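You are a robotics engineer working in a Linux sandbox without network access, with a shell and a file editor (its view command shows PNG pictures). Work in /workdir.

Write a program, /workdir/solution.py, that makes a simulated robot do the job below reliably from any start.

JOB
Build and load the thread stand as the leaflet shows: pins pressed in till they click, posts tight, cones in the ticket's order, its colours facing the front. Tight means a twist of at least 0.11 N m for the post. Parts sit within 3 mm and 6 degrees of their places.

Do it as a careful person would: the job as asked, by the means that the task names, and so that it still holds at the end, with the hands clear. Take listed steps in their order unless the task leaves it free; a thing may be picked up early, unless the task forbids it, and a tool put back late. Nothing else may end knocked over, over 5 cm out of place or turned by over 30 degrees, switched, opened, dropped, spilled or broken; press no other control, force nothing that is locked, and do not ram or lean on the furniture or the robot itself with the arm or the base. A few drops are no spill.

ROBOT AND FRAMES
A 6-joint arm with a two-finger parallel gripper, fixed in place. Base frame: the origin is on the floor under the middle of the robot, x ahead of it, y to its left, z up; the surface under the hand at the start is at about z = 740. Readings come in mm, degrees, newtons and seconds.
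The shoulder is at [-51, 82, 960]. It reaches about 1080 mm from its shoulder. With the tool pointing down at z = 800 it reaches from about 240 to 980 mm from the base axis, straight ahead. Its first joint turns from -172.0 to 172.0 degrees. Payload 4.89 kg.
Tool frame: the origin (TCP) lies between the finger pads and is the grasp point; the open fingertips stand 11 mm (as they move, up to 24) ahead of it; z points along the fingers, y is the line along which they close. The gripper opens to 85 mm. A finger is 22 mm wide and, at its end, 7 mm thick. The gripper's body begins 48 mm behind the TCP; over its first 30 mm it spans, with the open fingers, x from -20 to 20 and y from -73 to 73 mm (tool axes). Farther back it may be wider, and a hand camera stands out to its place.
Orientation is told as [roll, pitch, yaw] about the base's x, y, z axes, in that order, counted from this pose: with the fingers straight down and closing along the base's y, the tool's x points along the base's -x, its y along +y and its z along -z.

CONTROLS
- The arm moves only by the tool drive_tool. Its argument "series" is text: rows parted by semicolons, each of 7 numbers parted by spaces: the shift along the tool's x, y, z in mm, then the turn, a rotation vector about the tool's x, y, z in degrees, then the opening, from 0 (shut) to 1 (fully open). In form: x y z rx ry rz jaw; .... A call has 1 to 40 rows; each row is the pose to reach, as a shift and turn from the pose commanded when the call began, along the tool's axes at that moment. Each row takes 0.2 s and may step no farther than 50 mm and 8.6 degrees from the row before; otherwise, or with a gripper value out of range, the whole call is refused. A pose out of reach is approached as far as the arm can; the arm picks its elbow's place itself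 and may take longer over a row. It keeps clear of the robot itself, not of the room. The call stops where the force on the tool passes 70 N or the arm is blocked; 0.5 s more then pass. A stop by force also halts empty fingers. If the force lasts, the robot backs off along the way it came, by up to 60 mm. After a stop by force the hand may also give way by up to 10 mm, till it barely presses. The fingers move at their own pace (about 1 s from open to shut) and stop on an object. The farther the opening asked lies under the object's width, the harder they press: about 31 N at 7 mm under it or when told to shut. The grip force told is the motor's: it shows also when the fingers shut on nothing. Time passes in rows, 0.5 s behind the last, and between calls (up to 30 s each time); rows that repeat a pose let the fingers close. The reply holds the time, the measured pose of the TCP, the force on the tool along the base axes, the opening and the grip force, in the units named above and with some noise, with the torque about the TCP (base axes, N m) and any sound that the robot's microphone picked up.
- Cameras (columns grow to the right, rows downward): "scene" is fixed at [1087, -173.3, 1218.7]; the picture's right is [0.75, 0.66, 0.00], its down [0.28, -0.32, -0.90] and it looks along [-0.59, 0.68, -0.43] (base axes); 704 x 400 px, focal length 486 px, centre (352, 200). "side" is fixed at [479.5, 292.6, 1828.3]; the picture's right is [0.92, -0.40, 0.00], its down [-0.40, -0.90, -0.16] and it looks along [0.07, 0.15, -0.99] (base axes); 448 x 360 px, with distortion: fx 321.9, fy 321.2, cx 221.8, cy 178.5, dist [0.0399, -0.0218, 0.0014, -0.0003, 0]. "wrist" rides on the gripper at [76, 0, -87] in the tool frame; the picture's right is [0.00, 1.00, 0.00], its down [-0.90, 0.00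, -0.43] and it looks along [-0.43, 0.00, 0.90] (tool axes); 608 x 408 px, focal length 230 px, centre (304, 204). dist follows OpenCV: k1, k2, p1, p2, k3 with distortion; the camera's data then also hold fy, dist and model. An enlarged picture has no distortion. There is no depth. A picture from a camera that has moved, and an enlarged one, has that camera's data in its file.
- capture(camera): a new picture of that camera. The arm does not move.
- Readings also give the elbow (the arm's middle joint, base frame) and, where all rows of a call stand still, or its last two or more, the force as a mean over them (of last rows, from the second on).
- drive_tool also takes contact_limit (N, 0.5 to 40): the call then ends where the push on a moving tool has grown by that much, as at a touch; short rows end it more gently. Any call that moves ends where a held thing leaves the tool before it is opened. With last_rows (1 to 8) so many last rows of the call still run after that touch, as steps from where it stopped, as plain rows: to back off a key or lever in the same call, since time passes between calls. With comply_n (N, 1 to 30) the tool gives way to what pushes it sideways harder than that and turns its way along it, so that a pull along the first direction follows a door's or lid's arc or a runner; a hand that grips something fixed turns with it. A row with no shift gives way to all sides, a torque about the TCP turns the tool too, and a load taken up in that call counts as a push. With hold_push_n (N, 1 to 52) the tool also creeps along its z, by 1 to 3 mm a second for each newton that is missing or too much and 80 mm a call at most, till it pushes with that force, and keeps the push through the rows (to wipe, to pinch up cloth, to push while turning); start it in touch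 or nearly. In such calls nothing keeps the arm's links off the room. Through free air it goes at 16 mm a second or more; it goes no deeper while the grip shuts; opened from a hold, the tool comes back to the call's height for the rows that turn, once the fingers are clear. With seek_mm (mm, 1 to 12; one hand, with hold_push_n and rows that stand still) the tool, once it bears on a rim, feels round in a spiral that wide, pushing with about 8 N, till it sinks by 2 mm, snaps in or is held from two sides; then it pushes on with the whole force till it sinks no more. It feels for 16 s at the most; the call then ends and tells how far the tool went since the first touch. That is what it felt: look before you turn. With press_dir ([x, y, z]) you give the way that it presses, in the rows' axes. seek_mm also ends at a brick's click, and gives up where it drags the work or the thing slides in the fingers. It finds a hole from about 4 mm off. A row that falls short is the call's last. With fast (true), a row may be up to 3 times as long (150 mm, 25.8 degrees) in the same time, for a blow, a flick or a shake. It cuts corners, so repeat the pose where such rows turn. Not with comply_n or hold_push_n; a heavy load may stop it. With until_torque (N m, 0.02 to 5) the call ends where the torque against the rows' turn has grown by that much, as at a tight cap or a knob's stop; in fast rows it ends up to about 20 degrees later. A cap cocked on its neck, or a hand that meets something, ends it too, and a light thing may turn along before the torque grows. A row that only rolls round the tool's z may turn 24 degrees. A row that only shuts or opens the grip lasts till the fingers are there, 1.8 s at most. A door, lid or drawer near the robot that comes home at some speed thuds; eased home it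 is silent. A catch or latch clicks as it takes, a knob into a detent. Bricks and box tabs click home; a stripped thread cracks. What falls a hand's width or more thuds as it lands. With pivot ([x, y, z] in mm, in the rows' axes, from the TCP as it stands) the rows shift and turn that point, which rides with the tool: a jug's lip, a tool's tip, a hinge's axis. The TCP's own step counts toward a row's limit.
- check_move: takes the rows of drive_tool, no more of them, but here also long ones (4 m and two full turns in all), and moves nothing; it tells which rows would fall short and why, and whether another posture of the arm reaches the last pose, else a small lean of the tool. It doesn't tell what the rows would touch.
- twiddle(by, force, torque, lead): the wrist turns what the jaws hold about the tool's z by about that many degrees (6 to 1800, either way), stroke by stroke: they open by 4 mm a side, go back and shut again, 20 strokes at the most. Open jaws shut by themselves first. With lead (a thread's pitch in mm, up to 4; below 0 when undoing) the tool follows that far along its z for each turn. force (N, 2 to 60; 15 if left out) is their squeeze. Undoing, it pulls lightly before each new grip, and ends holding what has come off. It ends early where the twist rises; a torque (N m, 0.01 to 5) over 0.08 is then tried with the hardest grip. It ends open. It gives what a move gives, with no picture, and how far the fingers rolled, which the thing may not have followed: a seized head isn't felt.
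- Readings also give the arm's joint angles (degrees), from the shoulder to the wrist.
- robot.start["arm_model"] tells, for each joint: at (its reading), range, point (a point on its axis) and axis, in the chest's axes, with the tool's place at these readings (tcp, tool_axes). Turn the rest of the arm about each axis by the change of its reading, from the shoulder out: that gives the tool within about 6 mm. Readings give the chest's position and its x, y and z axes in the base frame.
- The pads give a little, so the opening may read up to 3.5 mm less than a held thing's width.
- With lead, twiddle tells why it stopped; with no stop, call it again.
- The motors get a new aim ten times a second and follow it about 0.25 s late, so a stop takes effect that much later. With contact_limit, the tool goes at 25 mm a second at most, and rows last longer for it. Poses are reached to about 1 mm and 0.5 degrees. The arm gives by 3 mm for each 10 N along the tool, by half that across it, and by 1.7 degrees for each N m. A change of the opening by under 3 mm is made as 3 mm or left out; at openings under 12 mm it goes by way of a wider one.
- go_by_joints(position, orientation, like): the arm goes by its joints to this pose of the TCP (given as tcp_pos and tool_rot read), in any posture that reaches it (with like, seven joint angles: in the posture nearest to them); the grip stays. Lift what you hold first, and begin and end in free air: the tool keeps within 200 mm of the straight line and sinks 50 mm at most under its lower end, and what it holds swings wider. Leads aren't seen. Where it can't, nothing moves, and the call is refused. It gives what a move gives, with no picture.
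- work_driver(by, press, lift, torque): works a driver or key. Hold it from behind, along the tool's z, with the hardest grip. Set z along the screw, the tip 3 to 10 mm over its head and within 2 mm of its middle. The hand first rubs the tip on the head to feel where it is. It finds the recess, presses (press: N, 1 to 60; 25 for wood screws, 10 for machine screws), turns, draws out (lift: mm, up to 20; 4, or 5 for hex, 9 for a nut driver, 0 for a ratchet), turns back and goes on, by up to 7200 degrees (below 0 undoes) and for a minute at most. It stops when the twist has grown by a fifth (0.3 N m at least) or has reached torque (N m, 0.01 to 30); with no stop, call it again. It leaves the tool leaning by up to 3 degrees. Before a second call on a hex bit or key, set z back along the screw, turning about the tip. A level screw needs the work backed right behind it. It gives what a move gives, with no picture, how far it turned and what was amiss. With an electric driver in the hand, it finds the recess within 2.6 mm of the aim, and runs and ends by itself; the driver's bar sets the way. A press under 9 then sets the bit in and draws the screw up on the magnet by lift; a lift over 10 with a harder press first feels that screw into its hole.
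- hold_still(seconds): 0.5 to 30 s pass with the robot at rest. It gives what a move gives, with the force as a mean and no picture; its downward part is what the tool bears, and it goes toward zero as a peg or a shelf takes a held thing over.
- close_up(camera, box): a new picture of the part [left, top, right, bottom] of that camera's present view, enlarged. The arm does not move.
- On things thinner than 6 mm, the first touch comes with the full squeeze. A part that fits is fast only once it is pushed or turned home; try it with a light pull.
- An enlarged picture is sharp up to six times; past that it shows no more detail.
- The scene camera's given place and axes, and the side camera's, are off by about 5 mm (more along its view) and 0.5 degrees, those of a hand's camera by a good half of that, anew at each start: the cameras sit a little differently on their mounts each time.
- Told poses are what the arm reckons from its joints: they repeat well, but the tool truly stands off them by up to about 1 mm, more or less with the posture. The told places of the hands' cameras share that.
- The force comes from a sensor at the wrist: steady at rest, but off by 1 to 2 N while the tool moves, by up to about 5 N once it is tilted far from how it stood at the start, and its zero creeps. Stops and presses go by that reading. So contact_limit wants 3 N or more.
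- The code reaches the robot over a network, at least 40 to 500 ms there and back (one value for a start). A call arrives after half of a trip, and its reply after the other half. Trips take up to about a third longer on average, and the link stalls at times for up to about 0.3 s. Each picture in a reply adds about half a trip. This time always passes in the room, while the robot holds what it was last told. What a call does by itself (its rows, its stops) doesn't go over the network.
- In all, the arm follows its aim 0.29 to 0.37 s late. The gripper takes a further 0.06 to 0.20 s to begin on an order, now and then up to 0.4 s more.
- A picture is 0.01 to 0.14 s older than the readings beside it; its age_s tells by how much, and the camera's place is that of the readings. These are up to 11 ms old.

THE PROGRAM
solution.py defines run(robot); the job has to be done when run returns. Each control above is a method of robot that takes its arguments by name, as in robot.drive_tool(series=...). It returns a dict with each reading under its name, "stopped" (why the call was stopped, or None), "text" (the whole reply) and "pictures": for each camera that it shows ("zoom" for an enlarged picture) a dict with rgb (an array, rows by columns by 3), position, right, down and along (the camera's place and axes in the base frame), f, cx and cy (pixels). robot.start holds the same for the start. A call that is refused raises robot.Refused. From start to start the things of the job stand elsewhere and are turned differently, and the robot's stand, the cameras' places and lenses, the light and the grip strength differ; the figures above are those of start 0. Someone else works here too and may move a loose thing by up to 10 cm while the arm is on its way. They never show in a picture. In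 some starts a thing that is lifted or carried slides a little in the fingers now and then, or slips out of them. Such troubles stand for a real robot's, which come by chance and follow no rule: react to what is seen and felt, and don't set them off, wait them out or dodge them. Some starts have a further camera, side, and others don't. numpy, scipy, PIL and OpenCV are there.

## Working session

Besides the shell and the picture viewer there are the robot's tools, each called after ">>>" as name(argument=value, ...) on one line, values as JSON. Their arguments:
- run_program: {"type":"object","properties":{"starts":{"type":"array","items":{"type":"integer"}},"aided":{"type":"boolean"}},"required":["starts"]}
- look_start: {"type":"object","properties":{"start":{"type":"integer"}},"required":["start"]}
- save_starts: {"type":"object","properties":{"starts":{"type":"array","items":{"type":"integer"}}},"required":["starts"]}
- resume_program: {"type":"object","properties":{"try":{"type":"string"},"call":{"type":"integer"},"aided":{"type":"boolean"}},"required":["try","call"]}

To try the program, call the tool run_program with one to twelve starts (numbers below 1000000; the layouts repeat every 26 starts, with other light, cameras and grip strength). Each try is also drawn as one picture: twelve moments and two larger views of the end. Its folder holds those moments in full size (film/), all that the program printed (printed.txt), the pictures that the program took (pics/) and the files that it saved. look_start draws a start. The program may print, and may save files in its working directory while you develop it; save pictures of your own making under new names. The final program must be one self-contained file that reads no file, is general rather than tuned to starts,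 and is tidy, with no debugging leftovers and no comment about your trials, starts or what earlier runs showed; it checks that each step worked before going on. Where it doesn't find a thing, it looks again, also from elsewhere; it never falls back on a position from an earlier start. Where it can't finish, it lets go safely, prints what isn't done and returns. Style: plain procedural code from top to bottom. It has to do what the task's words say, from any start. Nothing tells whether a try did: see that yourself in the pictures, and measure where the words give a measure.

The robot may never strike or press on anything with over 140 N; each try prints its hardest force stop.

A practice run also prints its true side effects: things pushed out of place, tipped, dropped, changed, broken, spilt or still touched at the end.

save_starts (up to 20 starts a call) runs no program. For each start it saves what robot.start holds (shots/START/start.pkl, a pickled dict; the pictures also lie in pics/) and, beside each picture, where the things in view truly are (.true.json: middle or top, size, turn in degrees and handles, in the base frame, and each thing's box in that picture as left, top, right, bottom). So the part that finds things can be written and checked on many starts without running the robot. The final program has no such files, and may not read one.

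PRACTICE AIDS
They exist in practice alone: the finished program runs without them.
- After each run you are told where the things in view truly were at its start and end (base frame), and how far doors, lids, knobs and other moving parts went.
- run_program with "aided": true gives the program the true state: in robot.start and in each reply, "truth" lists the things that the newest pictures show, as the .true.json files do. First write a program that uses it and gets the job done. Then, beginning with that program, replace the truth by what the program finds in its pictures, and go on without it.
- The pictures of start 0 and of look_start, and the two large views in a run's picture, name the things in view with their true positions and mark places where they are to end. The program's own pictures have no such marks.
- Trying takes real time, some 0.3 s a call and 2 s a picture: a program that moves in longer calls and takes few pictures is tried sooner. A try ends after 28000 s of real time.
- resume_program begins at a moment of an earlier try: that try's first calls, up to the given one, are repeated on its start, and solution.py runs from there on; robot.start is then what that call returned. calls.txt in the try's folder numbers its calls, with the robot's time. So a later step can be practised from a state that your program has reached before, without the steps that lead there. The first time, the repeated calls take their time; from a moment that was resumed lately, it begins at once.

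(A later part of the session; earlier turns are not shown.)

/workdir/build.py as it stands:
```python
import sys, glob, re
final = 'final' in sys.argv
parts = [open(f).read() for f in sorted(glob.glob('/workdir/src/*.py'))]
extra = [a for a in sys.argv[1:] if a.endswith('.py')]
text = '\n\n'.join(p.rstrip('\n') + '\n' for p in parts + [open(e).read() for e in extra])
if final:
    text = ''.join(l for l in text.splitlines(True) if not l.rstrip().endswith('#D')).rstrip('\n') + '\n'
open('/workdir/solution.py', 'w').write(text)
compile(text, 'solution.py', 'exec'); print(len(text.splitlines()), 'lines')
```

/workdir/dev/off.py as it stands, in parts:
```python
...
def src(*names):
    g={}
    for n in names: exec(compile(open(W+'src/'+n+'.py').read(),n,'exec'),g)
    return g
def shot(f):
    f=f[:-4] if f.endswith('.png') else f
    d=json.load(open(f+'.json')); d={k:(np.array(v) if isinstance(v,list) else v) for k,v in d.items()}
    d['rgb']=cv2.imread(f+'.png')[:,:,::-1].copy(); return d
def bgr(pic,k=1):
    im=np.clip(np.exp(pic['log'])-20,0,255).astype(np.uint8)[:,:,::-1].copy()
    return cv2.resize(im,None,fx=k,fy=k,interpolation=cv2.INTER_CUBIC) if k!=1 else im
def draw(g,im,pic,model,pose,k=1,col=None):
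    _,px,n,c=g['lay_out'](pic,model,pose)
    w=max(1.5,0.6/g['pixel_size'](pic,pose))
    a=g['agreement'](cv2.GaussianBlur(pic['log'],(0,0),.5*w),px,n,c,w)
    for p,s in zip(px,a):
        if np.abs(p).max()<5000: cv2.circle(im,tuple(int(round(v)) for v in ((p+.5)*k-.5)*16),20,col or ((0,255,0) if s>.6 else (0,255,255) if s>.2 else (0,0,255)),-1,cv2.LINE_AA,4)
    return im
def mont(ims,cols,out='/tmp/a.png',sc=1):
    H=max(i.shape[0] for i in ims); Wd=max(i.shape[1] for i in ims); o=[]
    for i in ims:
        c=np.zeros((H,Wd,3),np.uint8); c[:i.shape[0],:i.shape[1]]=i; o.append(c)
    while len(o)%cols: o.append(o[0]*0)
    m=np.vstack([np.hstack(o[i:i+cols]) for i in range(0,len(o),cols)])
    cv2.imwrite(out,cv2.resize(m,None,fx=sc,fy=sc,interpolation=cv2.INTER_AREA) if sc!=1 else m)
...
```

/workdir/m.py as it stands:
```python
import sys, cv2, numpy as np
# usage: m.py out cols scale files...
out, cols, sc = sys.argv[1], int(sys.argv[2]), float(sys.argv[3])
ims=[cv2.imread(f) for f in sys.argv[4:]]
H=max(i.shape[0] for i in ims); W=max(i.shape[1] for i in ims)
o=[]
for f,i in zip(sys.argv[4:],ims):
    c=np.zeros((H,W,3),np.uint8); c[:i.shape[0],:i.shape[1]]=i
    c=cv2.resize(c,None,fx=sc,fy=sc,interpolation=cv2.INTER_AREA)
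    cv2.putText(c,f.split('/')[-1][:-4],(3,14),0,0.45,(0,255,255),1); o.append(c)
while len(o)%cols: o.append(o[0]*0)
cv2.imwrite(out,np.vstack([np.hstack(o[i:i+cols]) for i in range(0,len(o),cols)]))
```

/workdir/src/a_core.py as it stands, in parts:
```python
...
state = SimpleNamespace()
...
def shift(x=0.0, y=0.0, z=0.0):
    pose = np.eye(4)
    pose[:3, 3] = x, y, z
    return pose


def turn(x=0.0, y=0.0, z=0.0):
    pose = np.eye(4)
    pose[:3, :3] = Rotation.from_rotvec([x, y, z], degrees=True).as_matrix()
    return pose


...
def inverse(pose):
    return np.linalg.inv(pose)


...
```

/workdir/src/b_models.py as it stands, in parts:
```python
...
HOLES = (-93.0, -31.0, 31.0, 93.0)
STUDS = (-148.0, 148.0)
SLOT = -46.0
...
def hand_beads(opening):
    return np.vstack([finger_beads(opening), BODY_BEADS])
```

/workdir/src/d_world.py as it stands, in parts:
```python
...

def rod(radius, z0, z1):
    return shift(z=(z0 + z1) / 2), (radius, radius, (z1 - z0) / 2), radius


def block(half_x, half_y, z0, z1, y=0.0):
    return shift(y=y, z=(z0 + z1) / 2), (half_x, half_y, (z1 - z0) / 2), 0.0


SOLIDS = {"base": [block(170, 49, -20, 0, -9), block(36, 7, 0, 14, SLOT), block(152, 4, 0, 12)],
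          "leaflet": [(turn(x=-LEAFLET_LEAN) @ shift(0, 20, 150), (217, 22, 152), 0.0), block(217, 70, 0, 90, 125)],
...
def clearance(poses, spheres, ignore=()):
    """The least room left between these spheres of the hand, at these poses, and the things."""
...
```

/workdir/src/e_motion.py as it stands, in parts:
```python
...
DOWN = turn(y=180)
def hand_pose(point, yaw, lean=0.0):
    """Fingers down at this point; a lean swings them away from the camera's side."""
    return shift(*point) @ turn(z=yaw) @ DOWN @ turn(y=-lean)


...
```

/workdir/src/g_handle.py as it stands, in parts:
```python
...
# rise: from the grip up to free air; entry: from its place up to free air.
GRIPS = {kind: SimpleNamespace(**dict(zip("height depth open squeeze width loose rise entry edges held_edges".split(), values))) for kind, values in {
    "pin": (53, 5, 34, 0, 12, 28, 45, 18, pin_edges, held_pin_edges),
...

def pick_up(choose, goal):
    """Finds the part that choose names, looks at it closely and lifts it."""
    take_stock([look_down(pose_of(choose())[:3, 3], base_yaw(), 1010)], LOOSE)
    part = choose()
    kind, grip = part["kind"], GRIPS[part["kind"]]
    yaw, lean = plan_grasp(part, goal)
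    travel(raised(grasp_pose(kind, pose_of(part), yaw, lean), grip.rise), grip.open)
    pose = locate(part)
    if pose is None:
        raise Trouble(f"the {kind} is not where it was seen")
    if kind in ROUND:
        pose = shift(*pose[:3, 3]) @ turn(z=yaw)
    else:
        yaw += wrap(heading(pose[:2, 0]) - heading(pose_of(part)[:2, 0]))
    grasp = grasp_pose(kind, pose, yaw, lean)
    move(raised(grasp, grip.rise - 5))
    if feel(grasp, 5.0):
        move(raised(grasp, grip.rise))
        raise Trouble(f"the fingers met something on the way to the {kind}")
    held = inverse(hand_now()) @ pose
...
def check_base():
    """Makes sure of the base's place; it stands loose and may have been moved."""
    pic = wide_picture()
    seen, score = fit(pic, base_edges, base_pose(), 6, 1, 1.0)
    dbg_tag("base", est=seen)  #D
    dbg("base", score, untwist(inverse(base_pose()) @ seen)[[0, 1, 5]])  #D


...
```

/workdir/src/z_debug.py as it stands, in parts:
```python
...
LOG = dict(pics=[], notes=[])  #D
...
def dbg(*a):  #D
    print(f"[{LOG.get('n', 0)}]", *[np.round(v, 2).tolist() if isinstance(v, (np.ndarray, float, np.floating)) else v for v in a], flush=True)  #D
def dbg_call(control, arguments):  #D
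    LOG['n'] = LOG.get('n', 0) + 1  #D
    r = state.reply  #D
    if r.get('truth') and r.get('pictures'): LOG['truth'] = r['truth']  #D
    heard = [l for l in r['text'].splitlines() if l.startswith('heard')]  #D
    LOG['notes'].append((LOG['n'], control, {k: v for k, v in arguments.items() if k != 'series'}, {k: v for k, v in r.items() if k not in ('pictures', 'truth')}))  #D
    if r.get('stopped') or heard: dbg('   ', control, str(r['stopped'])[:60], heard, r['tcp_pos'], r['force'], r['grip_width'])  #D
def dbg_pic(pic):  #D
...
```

>>> run_program(starts=[0], aided=true)

```text
start 0: the program ran to its end; ended at 555 s after 169 calls; force stops 0; side effects: none; picture: runs/013_start0/film.png
truly, at the start (base frame, mm): cone seat middle [364.0, 647.0, 751.0], turned -101.0 degrees; embroidery cone middle [834.0, 222.0, 783.0], turned 48.0 degrees; cone seat middle [190.0, 746.0, 751.0], turned -74.0 degrees; embroidery cone middle [825.0, 421.0, 783.0], turned -34.0 degrees; cone seat middle [436.0, 476.0, 751.0], turned 117.0 degrees; embroidery cone middle [713.0, 293.0, 783.0], turned -99.0 degrees; cone seat middle [310.0, 705.0, 751.0], turned 165.0 degrees; embroidery cone middle [893.0, 315.0, 783.0], turned -93.0 degrees; guide rail middle [706.0, 602.0, 746.0], turned -52.0 degrees; colour ticket middle [527.0, 311.0, 772.0], turned -66.0 degrees; spool pin middle [337.0, 861.0, 788.0], turned -64.0 degrees; spool pin middle [359.0, 816.0, 788.0], turned -64.0 degrees; spool pin middle [381.0, 771.0, 788.0], turned -64.0 degrees; spool pin middle [402.0, 726.0, 788.0], turned -64.0 degrees; post middle [398.0, 874.0, 826.0], turned -64.0 degrees; post middle [450.0, 766.0, 826.0], turned -64.0 degrees
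truly, at the end (base frame, mm): cone seat middle [364.0, 647.0, 751.0], turned -101.0 degrees; embroidery cone middle [834.0, 222.0, 783.0], turned 48.0 degrees; cone seat middle [190.0, 746.0, 751.0], turned -74.0 degrees; embroidery cone middle [825.0, 421.0, 783.0], turned -34.0 degrees; cone seat middle [401.0, 560.0, 751.0], turned 119.0 degrees; embroidery cone middle [713.0, 293.0, 783.0], turned -99.0 degrees; cone seat middle [310.0, 705.0, 751.0], turned 165.0 degrees; embroidery cone middle [893.0, 315.0, 783.0], turned -93.0 degrees; guide rail middle [706.0, 602.0, 746.0], turned -52.0 degrees; colour ticket middle [527.0, 311.0, 772.0], turned -66.0 degrees; spool pin middle [528.0, 589.0, 783.0], turned -139.0 degrees; spool pin middle [572.0, 545.0, 783.0], turned 55.0 degrees; spool pin middle [616.0, 501.0, 783.0], turned -65.0 degrees; spool pin middle [659.0, 457.0, 783.0], turned 175.0 degrees; post middle [489.0, 628.0, 843.0], turned -79.0 degrees; post middle [698.0, 418.0, 843.0], turned -58.0 degrees
pushed -0.4 [-3.8, -6.8, 26.2] ['heard: snap']
[101] grasp pin [17.6, 45.03, 7.0, 12.14, 10.75]
[104] locate pin 0.93 [0.38, 0.31] err[-0.2, 0.5, 0.5] tilt 0.0/0
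[107] width 11.6 30.7 [0.1, 0.6, 0.4]
[109] held pin 0.25 [-2.99, 1.3, -0.33, -0.01, 0.0, -3.24] err[-0.1, -0.1, -0.1] tilt 0.0/0
[109] place pin 10.75 -74.83
[113] base 0.68 [-0.28, 0.23, 0.04]
[114] held pin 0.7 [0.29, 0.42, 0.3, -0.05, 0.0, -0.16] err[0.6, 0.3, -0.2] tilt 0.2/0
[115]     drive_tool stopped in row 11: the force on the tool changed by as much  [] [528.0, 589.0, 810.6] [1.0, 0.2, -0.1] 11.6
[115] touch 5.0 [-0.81, 0.11]
[116]     drive_tool None ['heard: snap'] [528.3, 588.9, 805.4] [-3.0, -7.0, 25.1] 11.6
[116] pushed -0.2 [-3.0, -7.0, 25.1] ['heard: snap']
[121] grasp post [19.0, 45.03, 0.0, 60.45, 12.0]
[124] locate post 0.69 [-0.29, 0.06] err[-0.9, -0.2, 0.5] tilt 0.0/0
[127] width 21.7 30.6 [0.0, -0.1, 1.1]
[129] held post 0.81 [0.03, 0.19, -0.61, 0.45, -0.0, -0.14] err[0.0, 0.8, 0.1] tilt 0.4/1
[129] place post 12.0 -0.23
[133] base 0.94 [0.04, -0.11, -0.02]
[134] held post 0.91 [-0.14, 0.18, -0.5, 0.4, -0.0, -0.18] err[0.1, 0.5, 0.2] tilt 0.1/0
[135]     drive_tool stopped in row 20: the force on the tool changed by as much  [] [697.5, 417.4, 909.8] [0.0, -0.1, -2.3] 21.7
[135] touch 0.5 [0.5, -0.32]
[137]     twiddle the twist at the wrist rose to the torque asked for [] [698.1, 418.1, 905.6] [0.6, -0.2, -0.1] 31.9
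[137] screwed ['fingers rolled: 366.0', 'strokes: 5', 'stopped: the twist at the wrist rose to the torque asked for']
[142] grasp post [16.03, 60.03, 14.0, 131.85, 12.0]
[145] locate post 0.61 [0.3, 0.33] err[-0.7, 0.1, 0.5] tilt 0.0/0
[148] width 21.7 30.6 [-0.3, 1.0, 1.2]
[150] held post 0.97 [0.04, 0.55, -0.82, 0.12, -0.01, -0.04] err[-0.4, -0.3, 0.1] tilt 0.2/0
[150] place post 12.0 -0.03
[153] base 0.86 [-0.2, -0.4, -0.14]
[154] held post 0.87 [0.18, 0.03, -0.41, 0.12, -0.01, -0.09] err[0.0, 0.0, 0.2] tilt 0.2/0
[155]     drive_tool stopped in row 19: the force on the tool changed by as much  [] [489.1, 627.7, 909.2] [0.1, 0.1, 0.7] 21.7
[155] touch 0.3 [-0.42, -0.5]
[159]     twiddle the twist at the wrist rose to the torque asked for [] [489.5, 628.1, 906.8] [-0.3, 0.2, 0.0] 31.9
[159] screwed ['fingers rolled: 381.0', 'strokes: 5', 'stopped: the twist at the wrist rose to the torque asked for']
[164] grasp seat [12.1, 45.03, 0.0, 14.98, 1.1]
[167] locate seat 0.03 [-3.15, 4.95] err[31.6, -78.5, 0.0] tilt 0.0/0
Not done: the seat is not where it was seen
```

```bash
cd /workdir && head -42 runs/013_start0/printed.txt | cut -c1-260 && cat > dev/lg.py <<'EOF'
import sys; sys.path.insert(0,'/workdir/dev')
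from off import *
def load(run):
    d=glob.glob(W+'runs/'+run+'*')[0] if not os.path.isdir(run) else run
    L=pickle.load(open(d+'/log.pkl','rb'))
    fs={int(os.path.basename(f)[:3] if os.path.basename(f)[3]=='_' else os.path.basename(f)[:4]):f for f in glob.glob(d+'/pics/*.png') if not os.path.basename(f).startswith('000')}
    ks=sorted(fs); pn=[n for n,c,a,r in L['notes'] if c in('capture','close_up')]
    m=dict(zip(pn,ks))
    for e in L['pics']: e['file']=fs[m[e['n']]]; e['run']=os.path.basename(d)
    return L
def picof(g,e):
    p=g['develop'](shot(e['file']),e['mount']); g['cover_hand'](p,e['width']); return p
def allsrc():
    g=src(*[os.path.basename(f)[:-3] for f in sorted(glob.glob(W+'src/[a-y]*.py'))]); g['state'].shoulder=960.; return g
EOF
cat > /tmp/t7.py <<'EOF'
import sys; sys.path.insert(0,'/workdir/dev')
from lg import *
g=allsrc(); L=load(sys.argv[1]); ims=[]
for e in L['pics']:
    if e.get('tag') in sys.argv[2].split(',') and (len(sys.argv)<4 or e.get('kind') in sys.argv[3].split(',')):
        p=picof(g,e); t=e['tag']
        m=g['base_edges'] if t=='base' else getattr(g['GRIPS'][e['kind']],'edges' if t=='locate' else 'held_edges')
        im=draw(g,bgr(p),p,m,e['est']); cv2.putText(im,f"{e['n']} {t}",(3,14),0,.5,(255,0,0),1); ims.append(im)
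mont(ims[-12:],4,sc=.75)
EOF
python3 /tmp/t7.py 013 locate,held,base
```

```text
[38] calib 30 [0.3, -0.23, -2.64, 0.26, 0.22, -0.1, -0.48, -2.32, 0.18] 0.12
[38] base [593.38, 523.38] -44.97 base[0, 0]0.97 leaflet[52, 234]0.96 holder[-340, 61]0.87 stand[103, -198]0.80 rail[23, 135]0.93 seat[-249, -75]1.00 seat[-329, -72]1.00 seat[-78, -144]1.00 seat[-444, -128]1.00 cone[248, -79]1.00 cone[382, -44]1.00 cone[359, 6
[41] grasp pin [18.5, 90.03, 0.0, 15.3, 10.75]
[44] locate pin 0.97 [-0.11, -0.07] err[-0.4, 0.1, 0.5] tilt 0.0/0
[47] width 12.0 30.6 [0.3, -0.1, 0.8]
[49] held pin 0.25 [-0.7, -0.12, 0.03, -0.09, 0.0, -1.61] err[-0.7, 0.5, 0.3] tilt 0.0/0
[49] place pin 10.75 -74.93
[53] base 0.53 [0.21, 0.15, -0.16]
[54] held pin 0.92 [9.84, 0.39, 0.2, 0.06, 0.0, 11.33] err[0.1, -0.5, 0.0] tilt 0.0/0
[55]     drive_tool stopped in row 10: the force on the tool changed by as much  [] [659.5, 457.4, 810.8] [1.1, 0.1, 0.3] 12.0
[55] touch 4.7 [-0.94, -0.06]
[56]     drive_tool None ['heard: snap'] [659.5, 457.8, 805.9] [-1.9, -3.2, 24.7] 12.0
[56] pushed -0.2 [-1.9, -3.2, 24.7] ['heard: snap']
[61] grasp pin [18.17, 120.03, 0.0, 18.09, 10.75]
[64] locate pin 0.97 [0.12, 0.24] err[-1.0, 0.3, 0.5] tilt 0.0/0
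[67] width 12.0 31.0 [-0.1, 0.1, 0.4]
[69] held pin 0.55 [-2.28, 0.52, -0.03, 0.05, -0.0, -2.77] err[-0.4, 0.1, -0.2] tilt 0.0/0
[69] place pin 10.75 74.97
[73] base 0.62 [0.53, 0.34, -0.11]
[74] held pin 0.47 [-0.01, 0.67, 0.08, -0.41, -0.0, 0.37] err[-0.9, 0.7, -0.4] tilt 0.0/0
[75]     drive_tool stopped in row 10: the force on the tool changed by as much  [] [615.7, 501.7, 810.7] [-0.2, -0.2, -0.5] 12.0
[75] touch 4.5 [-0.04, -0.34]
[76]     drive_tool None ['heard: snap'] [615.9, 501.9, 806.3] [-6.4, -3.8, 26.4] 12.0
[76] pushed 0.1 [-6.4, -3.8, 26.4] ['heard: snap']
[81] grasp pin [18.5, 360.03, 0.0, 11.5, 10.75]
[84] locate pin 0.8 [0.28, 0.13] err[-0.6, 0.0, 0.5] tilt 0.0/0
[87] width 12.0 30.9 [-0.3, -0.3, 0.6]
[89] held pin 0.72 [-3.02, 0.88, 0.38, 0.09, -0.0, -3.04] err[-1.0, -0.2, -0.2] tilt 0.0/0
[89] place pin 10.75 74.97
[93] base 0.64 [0.31, 0.16, -0.06]
[94] held pin 0.49 [-2.41, 0.02, -0.09, -0.13, 0.0, -1.61] err[0.4, -0.3, -0.5] tilt 0.3/0
[95]     drive_tool stopped in row 9: the force on the tool changed by as much a [] [572.5, 545.4, 815.8] [0.4, -0.2, 1.5] 12.0
[95] touch 9.6 [0.38, -0.85]
[96]     drive_tool None ['heard: snap'] [572.5, 545.1, 805.8] [-3.8, -6.8, 26.2] 12.0
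[96] pushed -0.4 [-3.8, -6.8, 26.2] ['heard: snap']
[101] grasp pin [17.6, 45.03, 7.0, 12.14, 10.75]
[104] locate pin 0.93 [0.38, 0.31] err[-0.2, 0.5, 0.5] tilt 0.0/0
[107] width 11.6 30.7 [0.1, 0.6, 0.4]
[109] held pin 0.25 [-2.99, 1.3, -0.33, -0.01, 0.0, -3.24] err[-0.1, -0.1, -0.1] tilt 0.0/0
[109] place pin 10.75 -74.83
[113] base 0.68 [-0.28, 0.23, 0.04]
[114] held pin 0.7 [0.29, 0.42, 0.3, -0.05, 0.0, -0.16] err[0.6, 0.3, -0.2] tilt 0.2/0
```

View /tmp/a.png

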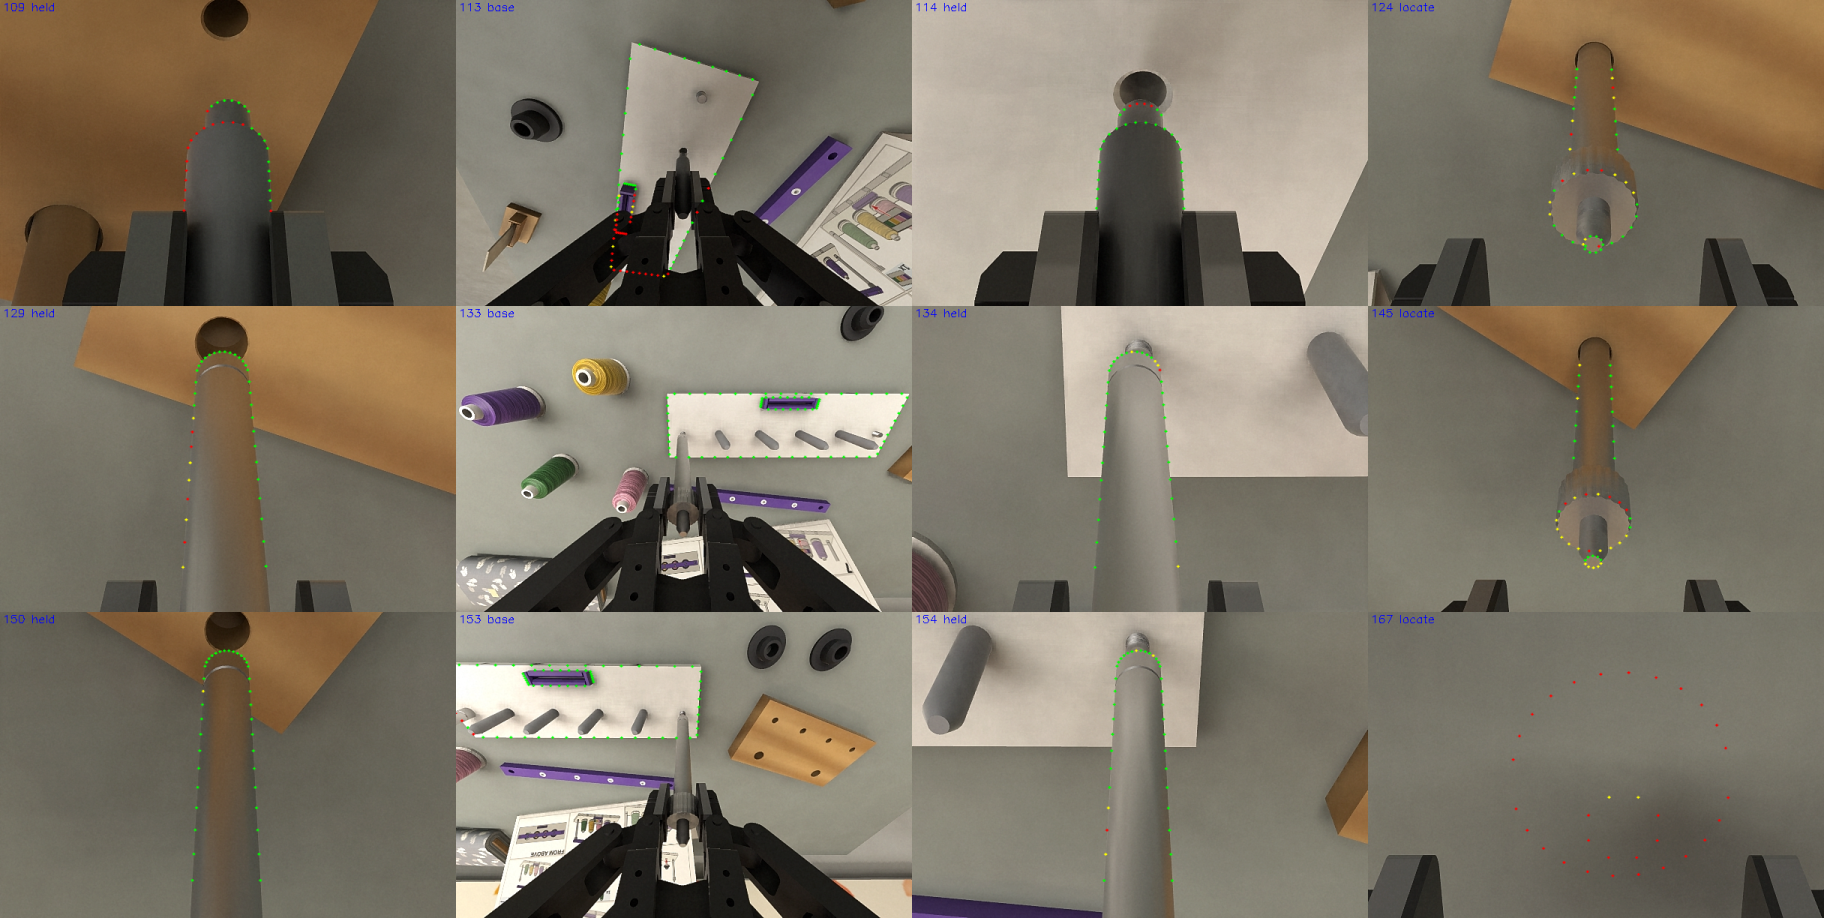

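```bash
cd /workdir && python3 - <<'EOF'
s=open('/workdir/src/d_world.py').read()
s=s.replace('''def rod(radius, z0, z1):
    return shift(z=(z0 + z1) / 2),''','''def rod(radius, z0, z1, x=0.0):
    return shift(x=x, z=(z0 + z1) / 2),''')
s=s.replace("block(152, 4, 0, 12)],","rod(4, 0, 12, STUDS[0]), rod(4, 0, 12, STUDS[1])],")
open('/workdir/src/d_world.py','w').write(s)
s=open('/workdir/src/g_handle.py').read()
s=s.replace('''def pick_up(choose, goal):
    """Finds''','''def pick_up(choose, goal):
    for attempt in range(4):
        try:
            return try_pick(choose, goal)
        except Trouble as trouble:
            dbg("retry", trouble)
            if state.held or attempt == 3:
                raise


def try_pick(choose, goal):
    """Finds''')
open('/workdir/src/g_handle.py','w').write(s)
s=open('/workdir/src/z_debug.py').read()
s=s.replace('''    print(f"[{LOG.get('n', 0)}]", *[np.round(v, 2).tolist() if isinstance(v, (np.ndarray, float, np.floating)) else v for v in a], flush=True)  #D''','''    with open('dbg.txt', 'a') as f: print(f"[{LOG.get('n', 0)}]", *[np.round(v, 2).tolist() if isinstance(v, (np.ndarray, float, np.floating)) else v for v in a], file=f)  #D''')
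s=s.replace("str(r['stopped'])[:60]","str(r['stopped'])[:17] + '..' + str(r['stopped'])[-28:]")
open('/workdir/src/z_debug.py','w').write(s)
EOF
python3 build.py
```

```text
1170 lines
```

>>> run_program(starts=[0,1], aided=true)

```text
start 0: the program ran to its end; ended at 956 s after 365 calls; force stops 0; side effects: none; picture: runs/014_start0/film.png
truly, at the start (base frame, mm): cone seat middle [364.0, 647.0, 751.0], turned -101.0 degrees; embroidery cone middle [834.0, 222.0, 783.0], turned 48.0 degrees; cone seat middle [190.0, 746.0, 751.0], turned -74.0 degrees; embroidery cone middle [825.0, 421.0, 783.0], turned -34.0 degrees; cone seat middle [436.0, 476.0, 751.0], turned 117.0 degrees; embroidery cone middle [713.0, 293.0, 783.0], turned -99.0 degrees; cone seat middle [310.0, 705.0, 751.0], turned 165.0 degrees; embroidery cone middle [893.0, 315.0, 783.0], turned -93.0 degrees; guide rail middle [706.0, 602.0, 746.0], turned -52.0 degrees; colour ticket middle [527.0, 311.0, 772.0], turned -66.0 degrees; spool pin middle [337.0, 861.0, 788.0], turned -64.0 degrees; spool pin middle [359.0, 816.0, 788.0], turned -64.0 degrees; spool pin middle [381.0, 771.0, 788.0], turned -64.0 degrees; spool pin middle [402.0, 726.0, 788.0], turned -64.0 degrees; post middle [398.0, 874.0, 826.0], turned -64.0 degrees; post middle [450.0, 766.0, 826.0], turned -64.0 degrees
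truly, at the end (base frame, mm): cone seat middle [572.0, 545.0, 771.0], turned -101.0 degrees; embroidery cone middle [527.0, 589.0, 808.0], turned -12.0 degrees; cone seat middle [659.0, 458.0, 771.0], turned -43.0 degrees; embroidery cone middle [572.0, 546.0, 808.0], turned 11.0 degrees; cone seat middle [527.0, 589.0, 771.0], turned 147.0 degrees; embroidery cone middle [615.0, 502.0, 808.0], turned -144.0 degrees; cone seat middle [615.0, 502.0, 771.0], turned 165.0 degrees; embroidery cone middle [659.0, 458.0, 808.0], turned -33.0 degrees; guide rail middle [593.0, 523.0, 916.0], turned -45.0 degrees; colour ticket middle [559.0, 490.0, 784.0], turned -45.0 degrees; spool pin middle [528.0, 589.0, 783.0], turned -64.0 degrees; spool pin middle [572.0, 545.0, 783.0], turned -20.0 degrees; spool pin middle [615.0, 502.0, 783.0], turned -140.0 degrees; spool pin middle [659.0, 458.0, 783.0], turned -110.0 degrees; post middle [489.0, 628.0, 843.0], turned -75.0 degrees; post middle [698.0, 419.0, 843.0], turned -61.0 degrees

start 1: the program ran to its end; ended at 912 s after 360 calls; force stops 0; side effects: none; picture: runs/014_start1/film.png
truly, at the start (base frame, mm): cone seat middle [134.0, 588.0, 751.0], turned -89.0 degrees; embroidery cone middle [688.0, -53.0, 783.0], turned -4.0 degrees; cone seat middle [391.0, 239.0, 751.0], turned -24.0 degrees; embroidery cone middle [774.0, 194.0, 783.0], turned 29.0 degrees; cone seat middle [190.0, 444.0, 751.0], turned -118.0 degrees; embroidery cone middle [694.0, 159.0, 783.0], turned -59.0 degrees; cone seat middle [389.0, 356.0, 751.0], turned 35.0 degrees; embroidery cone middle [825.0, 91.0, 783.0], turned -80.0 degrees; guide rail middle [646.0, 408.0, 746.0], turned -44.0 degrees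; colour ticket middle [495.0, 214.0, 772.0], turned -19.0 degrees; spool pin middle [252.0, 629.0, 788.0], turned -54.0 degrees; spool pin middle [281.0, 588.0, 788.0], turned -54.0 degrees; spool pin middle [310.0, 548.0, 788.0], turned -54.0 degrees; spool pin middle [340.0, 507.0, 788.0], turned -54.0 degrees; post middle [309.0, 652.0, 826.0], turned -54.0 degrees; post middle [380.0, 554.0, 826.0], turned -54.0 degrees
truly, at the end (base frame, mm): cone seat middle [625.0, 281.0, 771.0], turned -119.0 degrees; embroidery cone middle [493.0, 412.0, 808.0], turned -64.0 degrees; cone seat middle [493.0, 412.0, 771.0], turned -54.0 degrees; embroidery cone middle [537.0, 367.0, 808.0], turned 75.0 degrees; cone seat middle [537.0, 368.0, 771.0], turned -118.0 degrees; embroidery cone middle [581.0, 324.0, 808.0], turned -13.0 degrees; cone seat middle [581.0, 324.0, 771.0], turned 35.0 degrees; embroidery cone middle [625.0, 280.0, 808.0], turned -20.0 degrees; guide rail middle [527.0, 325.0, 889.0], turned -60.0 degrees; colour ticket middle [525.0, 314.0, 790.0], turned -46.0 degrees; spool pin middle [493.0, 412.0, 783.0], turned -85.0 degrees; spool pin middle [537.0, 368.0, 783.0], turned -116.0 degrees; spool pin middle [581.0, 325.0, 783.0], turned -68.0 degrees; spool pin middle [625.0, 281.0, 783.0], turned -8.0 degrees; post middle [454.0, 451.0, 843.0], turned -52.0 degrees; post middle [664.0, 242.0, 843.0], turned -52.0 degrees
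```

```bash
cd /workdir; sed -n '/grasp seat/,$p' runs/014_start0/dbg.txt | grep -v '\]     ' | cut -c1-200
```

```text
[164] grasp seat [15.5, 44.95, 0.0, 14.98, 4.5]
[167] locate seat 0.98 [0.16, -0.18] err[-0.3, 0.5, 0.0] tilt 0.0/0
[170] width 24.9 30.7 [0.1, 0.3, 0.4]
[172] held seat 0.7 [-1.52, 2.41, -0.62, 0.07, -0.0, -1.24] err[0.2, 0.1, 0.6] tilt 0.4/0
[172] place seat 4.36 30.05
[176] base 0.72 [-1.11, -0.6, 0.13]
[177] held seat 0.68 [-1.72, 2.11, -0.79, 0.07, 0.0, -0.95] err[-0.4, -0.3, 0.0] tilt 0.3/0
[178] touch 0.3 [0.02, 0.23] [0.3, 0.3, 0.2]
[183] grasp seat [16.43, 44.95, 0.0, 14.98, 5.43]
[186] locate seat 0.94 [-0.07, 0.27] err[-0.1, 0.1, 0.0] tilt 0.0/0
[189] width 24.3 30.9 [0.4, 0.7, 0.4]
[191] held seat 0.71 [-1.57, 2.21, -0.5, 0.02, 0.0, -1.5] err[-0.1, 0.2, 0.1] tilt 0.4/0
[191] place seat 5.27 0.15
[195] base 0.82 [-0.63, -0.52, 0.04]
[196] held seat 0.71 [-1.19, 2.0, -0.41, -0.06, 0.0, -1.28] err[-0.5, 0.2, 0.4] tilt 0.1/0
[197] touch 0.1 [-0.08, -0.13] [0.5, 0.4, 0.9]
[202] grasp seat [16.43, 44.95, 0.0, 14.98, 5.43]
[205] locate seat 0.86 [0.08, 0.17] err[-0.5, -0.0, 0.0] tilt 0.0/0
[208] width 24.9 30.7 [-0.3, -0.1, -0.2]
[210] held seat 0.7 [-1.3, 2.15, -0.59, 0.05, 0.0, -1.4] err[-0.5, -0.4, 0.2] tilt 0.5/1
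[210] place seat 5.1 -0.35
[214] base 0.83 [-0.29, -0.64, 0.07]
[215] held seat 0.73 [-1.39, 2.42, -0.76, 0.2, 0.0, -1.26] err[0.2, -0.1, -0.1] tilt 0.1/0
[216] touch 0.2 [-0.01, 0.01] [0.5, 0.6, 0.0]
[221] grasp seat [15.5, 44.95, 0.0, 14.98, 4.5]
[224] locate seat 0.9 [0.19, 0.64] err[-0.7, 0.1, 0.0] tilt 0.0/0
[227] width 24.9 30.4 [0.2, 0.3, 0.0]
[229] held seat 0.72 [-1.66, 2.72, -0.65, 0.13, 0.0, -1.71] err[0.3, -0.6, 0.5] tilt 0.0/0
[229] place seat 4.89 30.15
[233] base 0.78 [-0.24, -0.36, 0.1]
[234] held seat 0.69 [-2.13, 2.7, -0.96, 0.39, -0.0, -1.75] err[0.2, -0.2, 0.1] tilt 0.3/0
[235] touch 0.4 [-0.49, 0.04] [0.0, -0.2, 0.1]
[243] ticket [[-0.7400000095367432, -1.0, -0.44999998807907104], [-0.10000000149011612, -0.41999998688697815, -0.30000001192092896], [-0.10000000149011612, -0.30000001192092896, -1.2400000095367432], 
[243] costs [1.0800000429153442, 0.3400000035762787, 0.6600000262260437, 0.699999988079071]
[246] costs [0.3100000023841858, 1.090000033378601, 0.6499999761581421, 0.699999988079071]
[246] grasp cone [19.0, 44.95, 0.0, 60.2, 11.0]
[249] locate cone 0.8 [0.5, -0.06] err[-0.8, -0.2, -0.5] tilt 0.0/0
[252] width 38.4 30.9 [0.4, 0.5, 0.3]
[254] held cone 0.79 [-1.81, 3.19, -0.23, -0.04, -0.0, 0.24] err[0.3, 1.3, 0.6] tilt 0.0/0
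[254] place cone 11.0 -59.95
[258] base 0.66 [-0.91, -0.23, 0.12]
[259] held cone 0.65 [-0.4, 1.69, 0.15, 0.58, 0.0, 0.87] err[0.8, -0.2, 0.5] tilt 0.2/0
[260] touch 0.1 [-0.26, -0.15] [0.4, 0.6, 0.2]
[262] costs [0.6399999856948853, 0.46000000834465027, 0.28999999165534973]
[265] costs [0.4300000071525574, 0.25999999046325684, 0.7400000095367432]
[265] grasp cone [19.0, 44.95, 0.0, 44.2, 11.25]
[268] locate cone 0.72 [-0.01, 0.09] err[-1.3, -0.2, -0.5] tilt 0.0/0
[271] width 38.0 30.6 [0.3, 0.0, -0.2]
[273] held cone 0.58 [-2.4, 1.93, -0.54, 0.26, -0.0, 0.78] err[-0.7, -0.7, 0.4] tilt 0.0/0
[273] place cone 11.25 44.95
[277] base 0.7 [-0.38, -0.27, 0.12]
[278] held cone 0.26 [0.05, -0.69, -0.64, -0.16, -0.0, -1.38] err[-0.5, -0.9, 0.2] tilt 0.1/0
[279] touch 0.2 [-0.11, -0.36] [0.6, 0.3, 0.2]
[281] costs [0.8199999928474426, 0.27000001072883606]
[284] costs [0.28999999165534973, 0.8199999928474426]
[284] grasp cone [19.0, 44.95, 0.0, 54.42, 11.25]
[287] locate cone 0.87 [0.17, 0.15] err[-0.2, -0.1, -0.5] tilt 0.0/0
[290] width 38.0 30.6 [0.4, 0.0, -0.3]
[292] held cone 0.68 [-1.96, 1.79, -0.4, 0.29, 0.0, 0.28] err[-0.1, -0.3, 0.5] tilt 0.1/0
[292] place cone 11.25 -44.75
[296] base 0.6 [-0.53, -0.41, 0.09]
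[297] held cone 0.66 [-1.67, 1.35, 0.34, 0.97, 0.0, 0.79] err[0.2, -0.3, -0.1] tilt 0.3/0
[298] touch 0.1 [-0.11, 0.29] [0.4, 0.1, 0.1]
[300] costs [0.3499999940395355]
[303] costs [0.33000001311302185]
[303] grasp cone [19.0, 44.95, 0.0, 60.2, 11.0]
[306] locate cone 0.85 [0.47, 0.14] err[-0.5, -0.2, -0.5] tilt 0.0/0
[309] width 38.4 30.4 [0.0, 0.0, 0.2]
[311] held cone 0.69 [-1.21, 0.74, -0.2, 0.69, 0.0, 1.27] err[-0.4, -0.3, -0.3] tilt 0.0/0
[311] place cone 11.0 60.25
[315] base 0.72 [-0.15, -0.09, 0.08]
[316] held cone 0.81 [-2.49, 1.9, -0.58, -0.43, 0.0, 0.87] err[0.1, 0.1, 0.3] tilt 0.3/0
[317] touch 0.3 [0.14, 0.08] [0.7, 0.6, 0.1]
[322] grasp rail [17.7, 127.7, 0.0, 10.62, 10.5]
[325] locate rail 0.7 [0.25, 0.03] err[-0.6, 0.6, 0.0] tilt 0.0/0
[328] width 22.0 30.9 [0.7, 0.4, 0.2]
[330] held rail 0.63 [-0.04, 0.15, -0.05, -0.04, 0.34, 0.5] err[-0.7, 0.3, -0.4] tilt 0.0/0
[330] place rail 10.5 89.83
[334] base 0.7 [0.46, -0.08, -0.01]
[335] held rail 0.73 [-0.0, 0.17, -0.19, -0.08, 0.29, 0.45] err[-0.6, 0.1, 0.3] tilt 0.1/0
[336] touch 1.1 [-0.1, 0.03] [0.9, 0.4, -0.1]
[341] grasp ticket [18.24, 113.71, 0.0, 47.06, 12.0]
[344] locate ticket 1.0 [0.67, -0.75] err[0.0, -0.9, 0.0] tilt 0.0/0
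[347] width 2.1 24.5 [0.7, 0.5, 0.2]
[349] held ticket 0.66 [-0.07, -0.0, -0.52, 0.13, 0.06, 0.0] err[0.3, -1.2, -0.3] tilt 0.5/0
[349] room 0 [-9.14, -7.75, -7.64, -5.65, -5.65]
[349] room 4 [-8.3, -1.98, 2.16, 3.07, 3.07]
[349] room 8 [-5.22, 0.12, 5.56, 10.74, 8.73]
[349] room 12 [-1.56, 1.74, 7.11, 12.86, 9.53]
[353] base 0.54 [0.44, -0.39, 0.36]
[354] held ticket 0.59 [-0.62, 0.03, -0.25, -0.03, 0.07, 0.88] err[1.2, -0.8, -0.4] tilt 9.0/9
[357] ticket 11 False [0.23, 0.7, 11.11, 9.0, 0.2, -0.18] [0.1, 0.6, 0.4]
[358] ticket 6 False [-0.05, 0.14, 5.83, 6.1, -0.1, -0.16] [1.5, 0.8, 0.6]
[359] ticket -2 True [-0.01, 0.08, 0.07, 4.3, 0.01, -0.06] [1.3, 1.2, 0.6]
```

```bash
cd /workdir && grep -c . runs/014_start1/dbg.txt; grep retry runs/014_start*/dbg.txt; sed -n '/grasp rail/,$p' runs/014_start1/dbg.txt | cut -c1-200; ls -l --time-style=full-iso runs/014_start{0,1}/{calls.txt,dbg.txt,log.pkl} runs/014_start{0,1}/pics/00[0-9]_wrist.png | awk '{print $7,$9}'; python3 m.py /tmp/a.png 3 0.9 $(ls runs/014_start0/pics/*.png | tail -3) $(ls runs/014_start1/pics/*.png | tail -3)
```

```text
170
[320] grasp rail [17.63, 316.15, 0.0, 10.62, 10.5]
[323] locate rail 0.51 [0.05, 0.14] err[0.4, -0.6, 0.0] tilt 0.0/0
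[326] width 22.1 39.1 [0.0, 1.3, 1.4]
[328] held rail 0.63 [0.21, 0.39, -0.03, -0.02, -0.02, 0.53] err[0.2, -0.1, -0.4] tilt 0.0/0
[328] place rail 10.5 -89.87
[332] base 0.63 [-0.85, 0.72, 0.06]
[333] held rail 0.72 [0.09, 0.29, -0.24, -0.12, -0.03, 0.43] err[0.3, -0.4, 0.2] tilt 0.1/0
[334]     drive_tool stopped in row 11..as far along as the tool got [] [559.1, 346.4, 936.4] [0.0, 0.5, 1.4] 22.1
[334] touch 1.1 [0.05, 0.27] [0.0, 0.5, 1.4]
[339] grasp ticket [18.28, -19.65, 0.0, 47.06, 12.0]
[342] locate ticket 1.0 [-2.52, 1.18] err[-2.1, 0.3, 0.0] tilt 0.0/0
[345] width 2.1 31.7 [0.0, 1.0, 0.6]
[347] held ticket 0.53 [0.17, 0.01, 1.15, -0.05, -0.09, -0.22] err[-1.7, 0.5, 0.2] tilt 0.1/0
[347] room 0 [-8.73, -7.75, -7.58, -5.44, -5.44]
[347] room 4 [-8.1, -1.76, 2.14, 3.16, 3.16]
[347] room 8 [-4.88, 0.5, 5.84, 11.08, 9.07]
[347] room 12 [-1.65, 2.01, 7.45, 13.23, 9.9]
[350] base 0.51 [-0.19, 0.18, -0.11]
[351] held ticket 0.63 [-0.89, 0.01, 0.04, -0.05, -0.02, 0.96] err[-1.5, 1.4, -0.2] tilt 8.9/9
[354]     drive_tool stopped in row 9:..as far along as the tool got [] [520.7, 306.9, 827.3] [0.2, 0.4, 2.0] 2.1
[354] ticket 11 True [0.42, 0.11, 12.22, 9.1, -0.18, 0.02] [0.2, 0.4, 2.0]
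00:00:00.000000000 runs/014_start0/calls.txt
04:06:59.257457701 runs/014_start0/dbg.txt
04:07:20.021458577 runs/014_start0/log.pkl
00:00:00.000000000 runs/014_start0/pics/000_wrist.png
00:00:00.000000000 runs/014_start0/pics/003_wrist.png
00:00:00.000000000 runs/014_start0/pics/007_wrist.png
00:00:00.000000000 runs/014_start1/calls.txt
04:06:49.179861669 runs/014_start1/dbg.txt
04:07:19.677458562 runs/014_start1/log.pkl
00:00:00.000000000 runs/014_start1/pics/000_wrist.png
00:00:00.000000000 runs/014_start1/pics/003_wrist.png
00:00:00.000000000 runs/014_start1/pics/007_wrist.png
```

View /tmp/a.png

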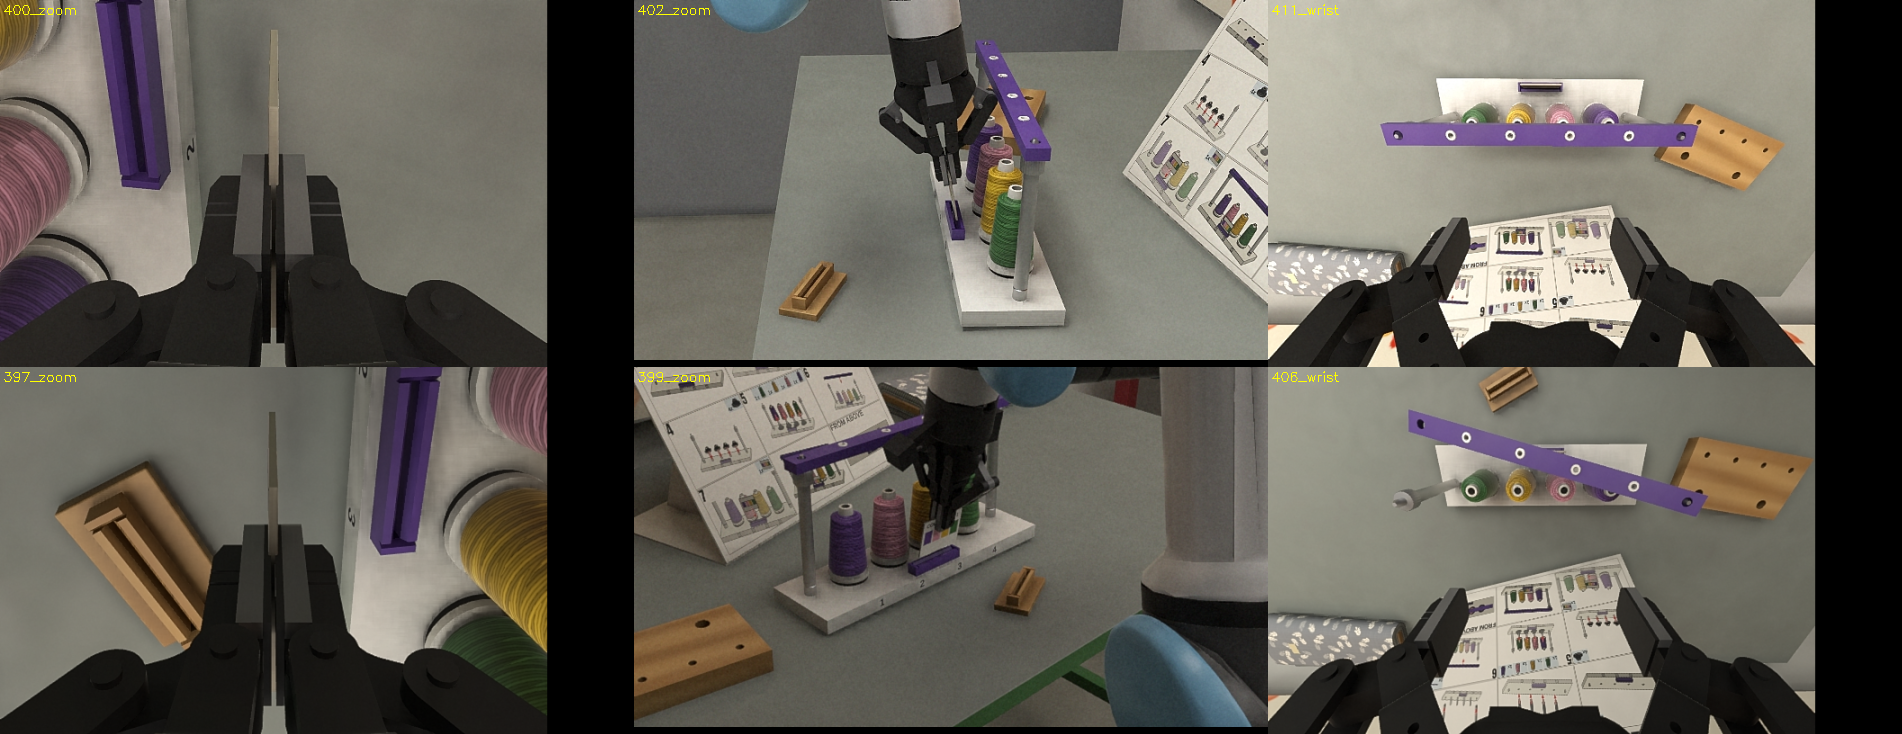

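```bash
cd /workdir && cat > /tmp/t8.py <<'EOF'
import sys; sys.path.insert(0,'/workdir/dev')
from lg import *
g=allsrc(); globals().update({k:v for k,v in g.items() if not k.startswith('__')})
base=dict(kind='base',on=None,pose=shift(z=760))
rail=dict(kind='rail',on=base,pose=shift(z=149)); cones=[dict(kind='cone',on=base,pose=shift(x,0,5)) for x in HOLES]
tick=dict(kind='ticket',on=base,pose=shift(0,SLOT,0))
def room(p,w,things):
    state.things=things; return clearance([p],hand_beads(w))
for height in (41,35,31):
    held=inverse(hand_pose((0,0,height),0)@shift(z=-15))
    H=lambda h,t: shift(0,SLOT,760+h)@turn(x=t)@inverse(held)
    print('pinch height',height)
    for h,t in ((22,20),(22,16),(14,16),(14,12),(11,12),(9,12),(6,8),(3,5.5),(0,4),(0,3)):
        print((h,t),[round(room(H(h,t),2,x),1) for x in ([rail],cones,[base])],end='; ')
    print()
    # withdrawal: pivot at fingertips' middle
    tip=height-8.5
    def Wd(dv,dz,t): return shift(0,SLOT+dv,760+tip+dz)@turn(x=t)@DOWN@shift(z=-23.5)
    for w,dv,dz,t in ((14,-2.3,0,4),(14,-3,0,9),(14,-3,0,14),(20,-6,0,14),(26,-6,0,14),(26,-8,2,18),(26,-9,8,20),(26,-9,14,20),(26,-9,22,20),(26,-9,30,20),(32,-12,22,18),(26,-9,22,24)):
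        print((w,dv,dz,t),[round(room(Wd(dv,dz,t),w,x),1) for x in ([rail],cones,[tick])],end='; ')
    print()
EOF
python3 /tmp/t8.py | sed 's/np.float64//g; s/(\([-0-9.]*\))/\1/g'
```

```text
pinch height 41
(22, 20) [16.6, 33.4, 36.4]; (22, 16) [7.3, 30.9, 37.0]; (14, 16) [7.6, 30.7, 29.1]; (14, 12) [0.2, 26.5, 29.6]; (11, 12) [2.7, 24.5, 26.6]; (9, 12) [4.5, 23.3, 24.7]; (6, 8) [5.6, 17.1, 22.1]; (3, 5.5) [5.8, 12.7, 19.4]; (0, 4) [2.9, 9.7, 16.6]; (0, 3) [0.6, 8.5, 16.7]; 
(14, -2.3, 0, 4) [2.9, 6.1, 2.7]; (14, -3, 0, 9) [8.2, 10.4, 0.8]; (14, -3, 0, 14) [7.7, 14.5, -0.3]; (20, -6, 0, 14) [7.0, 15.1, 0.0]; (26, -6, 0, 14) [5.4, 13.9, 2.9]; (26, -8, 2, 18) [9.9, 19.8, 0.6]; (26, -9, 8, 20) [13.6, 22.1, 1.3]; (26, -9, 14, 20) [13.6, 22.1, 4.5]; (26, -9, 22, 20) [13.8, 22.1, 11.7]; (26, -9, 30, 20) [14.7, 22.1, 19.4]; (32, -12, 22, 18) [13.1, 21.9, 12.5]; (26, -9, 22, 24) [21.6, 22.9, 12.5]; 
pinch height 35
(22, 20) [14.6, 31.6, 30.4]; (22, 16) [5.7, 29.5, 31.0]; (14, 16) [8.5, 26.3, 23.1]; (14, 12) [4.9, 22.0, 23.6]; (11, 12) [7.8, 20.4, 20.7]; (9, 12) [9.7, 19.4, 18.7]; (6, 8) [10.5, 13.7, 16.1]; (3, 5.5) [6.7, 10.1, 13.4]; (0, 4) [4.9, 8.2, 10.6]; (0, 3) [3.0, 7.3, 10.7]; 
(14, -2.3, 0, 4) [5.2, 4.4, 2.4]; (14, -3, 0, 9) [13.7, 8.3, -0.1]; (14, -3, 0, 14) [13.6, 12.2, -2.0]; (20, -6, 0, 14) [12.6, 12.5, -1.8]; (26, -6, 0, 14) [11.0, 10.8, 1.2]; (26, -8, 2, 18) [13.0, 16.7, -1.5]; (26, -9, 8, 20) [14.2, 21.0, -0.3]; (26, -9, 14, 20) [13.6, 22.1, 1.3]; (26, -9, 22, 20) [13.6, 22.1, 6.2]; (26, -9, 30, 20) [14.2, 22.1, 13.6]; (32, -12, 22, 18) [12.7, 21.9, 6.9]; (26, -9, 22, 24) [21.3, 22.9, 6.8]; 
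pinch height 31
(22, 20) [13.4, 30.3, 26.5]; (22, 16) [5.5, 27.8, 27.0]; (14, 16) [10.3, 23.6, 19.2]; (14, 12) [8.4, 19.3, 19.6]; (11, 12) [11.0, 18.0, 16.7]; (9, 12) [12.8, 17.3, 14.7]; (6, 8) [12.1, 12.2, 12.1]; (3, 5.5) [8.0, 9.5, 9.4]; (0, 4) [6.8, 7.9, 6.6]; (0, 3) [4.3, 7.0, 6.7]; 
(14, -2.3, 0, 4) [7.4, 4.4, 2.1]; (14, -3, 0, 9) [15.8, 8.1, -0.8]; (14, -3, 0, 14) [17.6, 11.7, -2.9]; (20, -6, 0, 14) [16.5, 11.8, -2.2]; (26, -6, 0, 14) [14.8, 9.8, 0.4]; (26, -8, 2, 18) [15.7, 15.2, -2.5]; (26, -9, 8, 20) [15.6, 20.2, -1.8]; (26, -9, 14, 20) [13.8, 21.3, -0.2]; (26, -9, 22, 20) [13.6, 22.1, 3.0]; (26, -9, 30, 20) [13.6, 22.1, 9.8]; (32, -12, 22, 18) [12.7, 21.9, 3.6]; (26, -9, 22, 24) [21.3, 22.9, 3.4]; 
```

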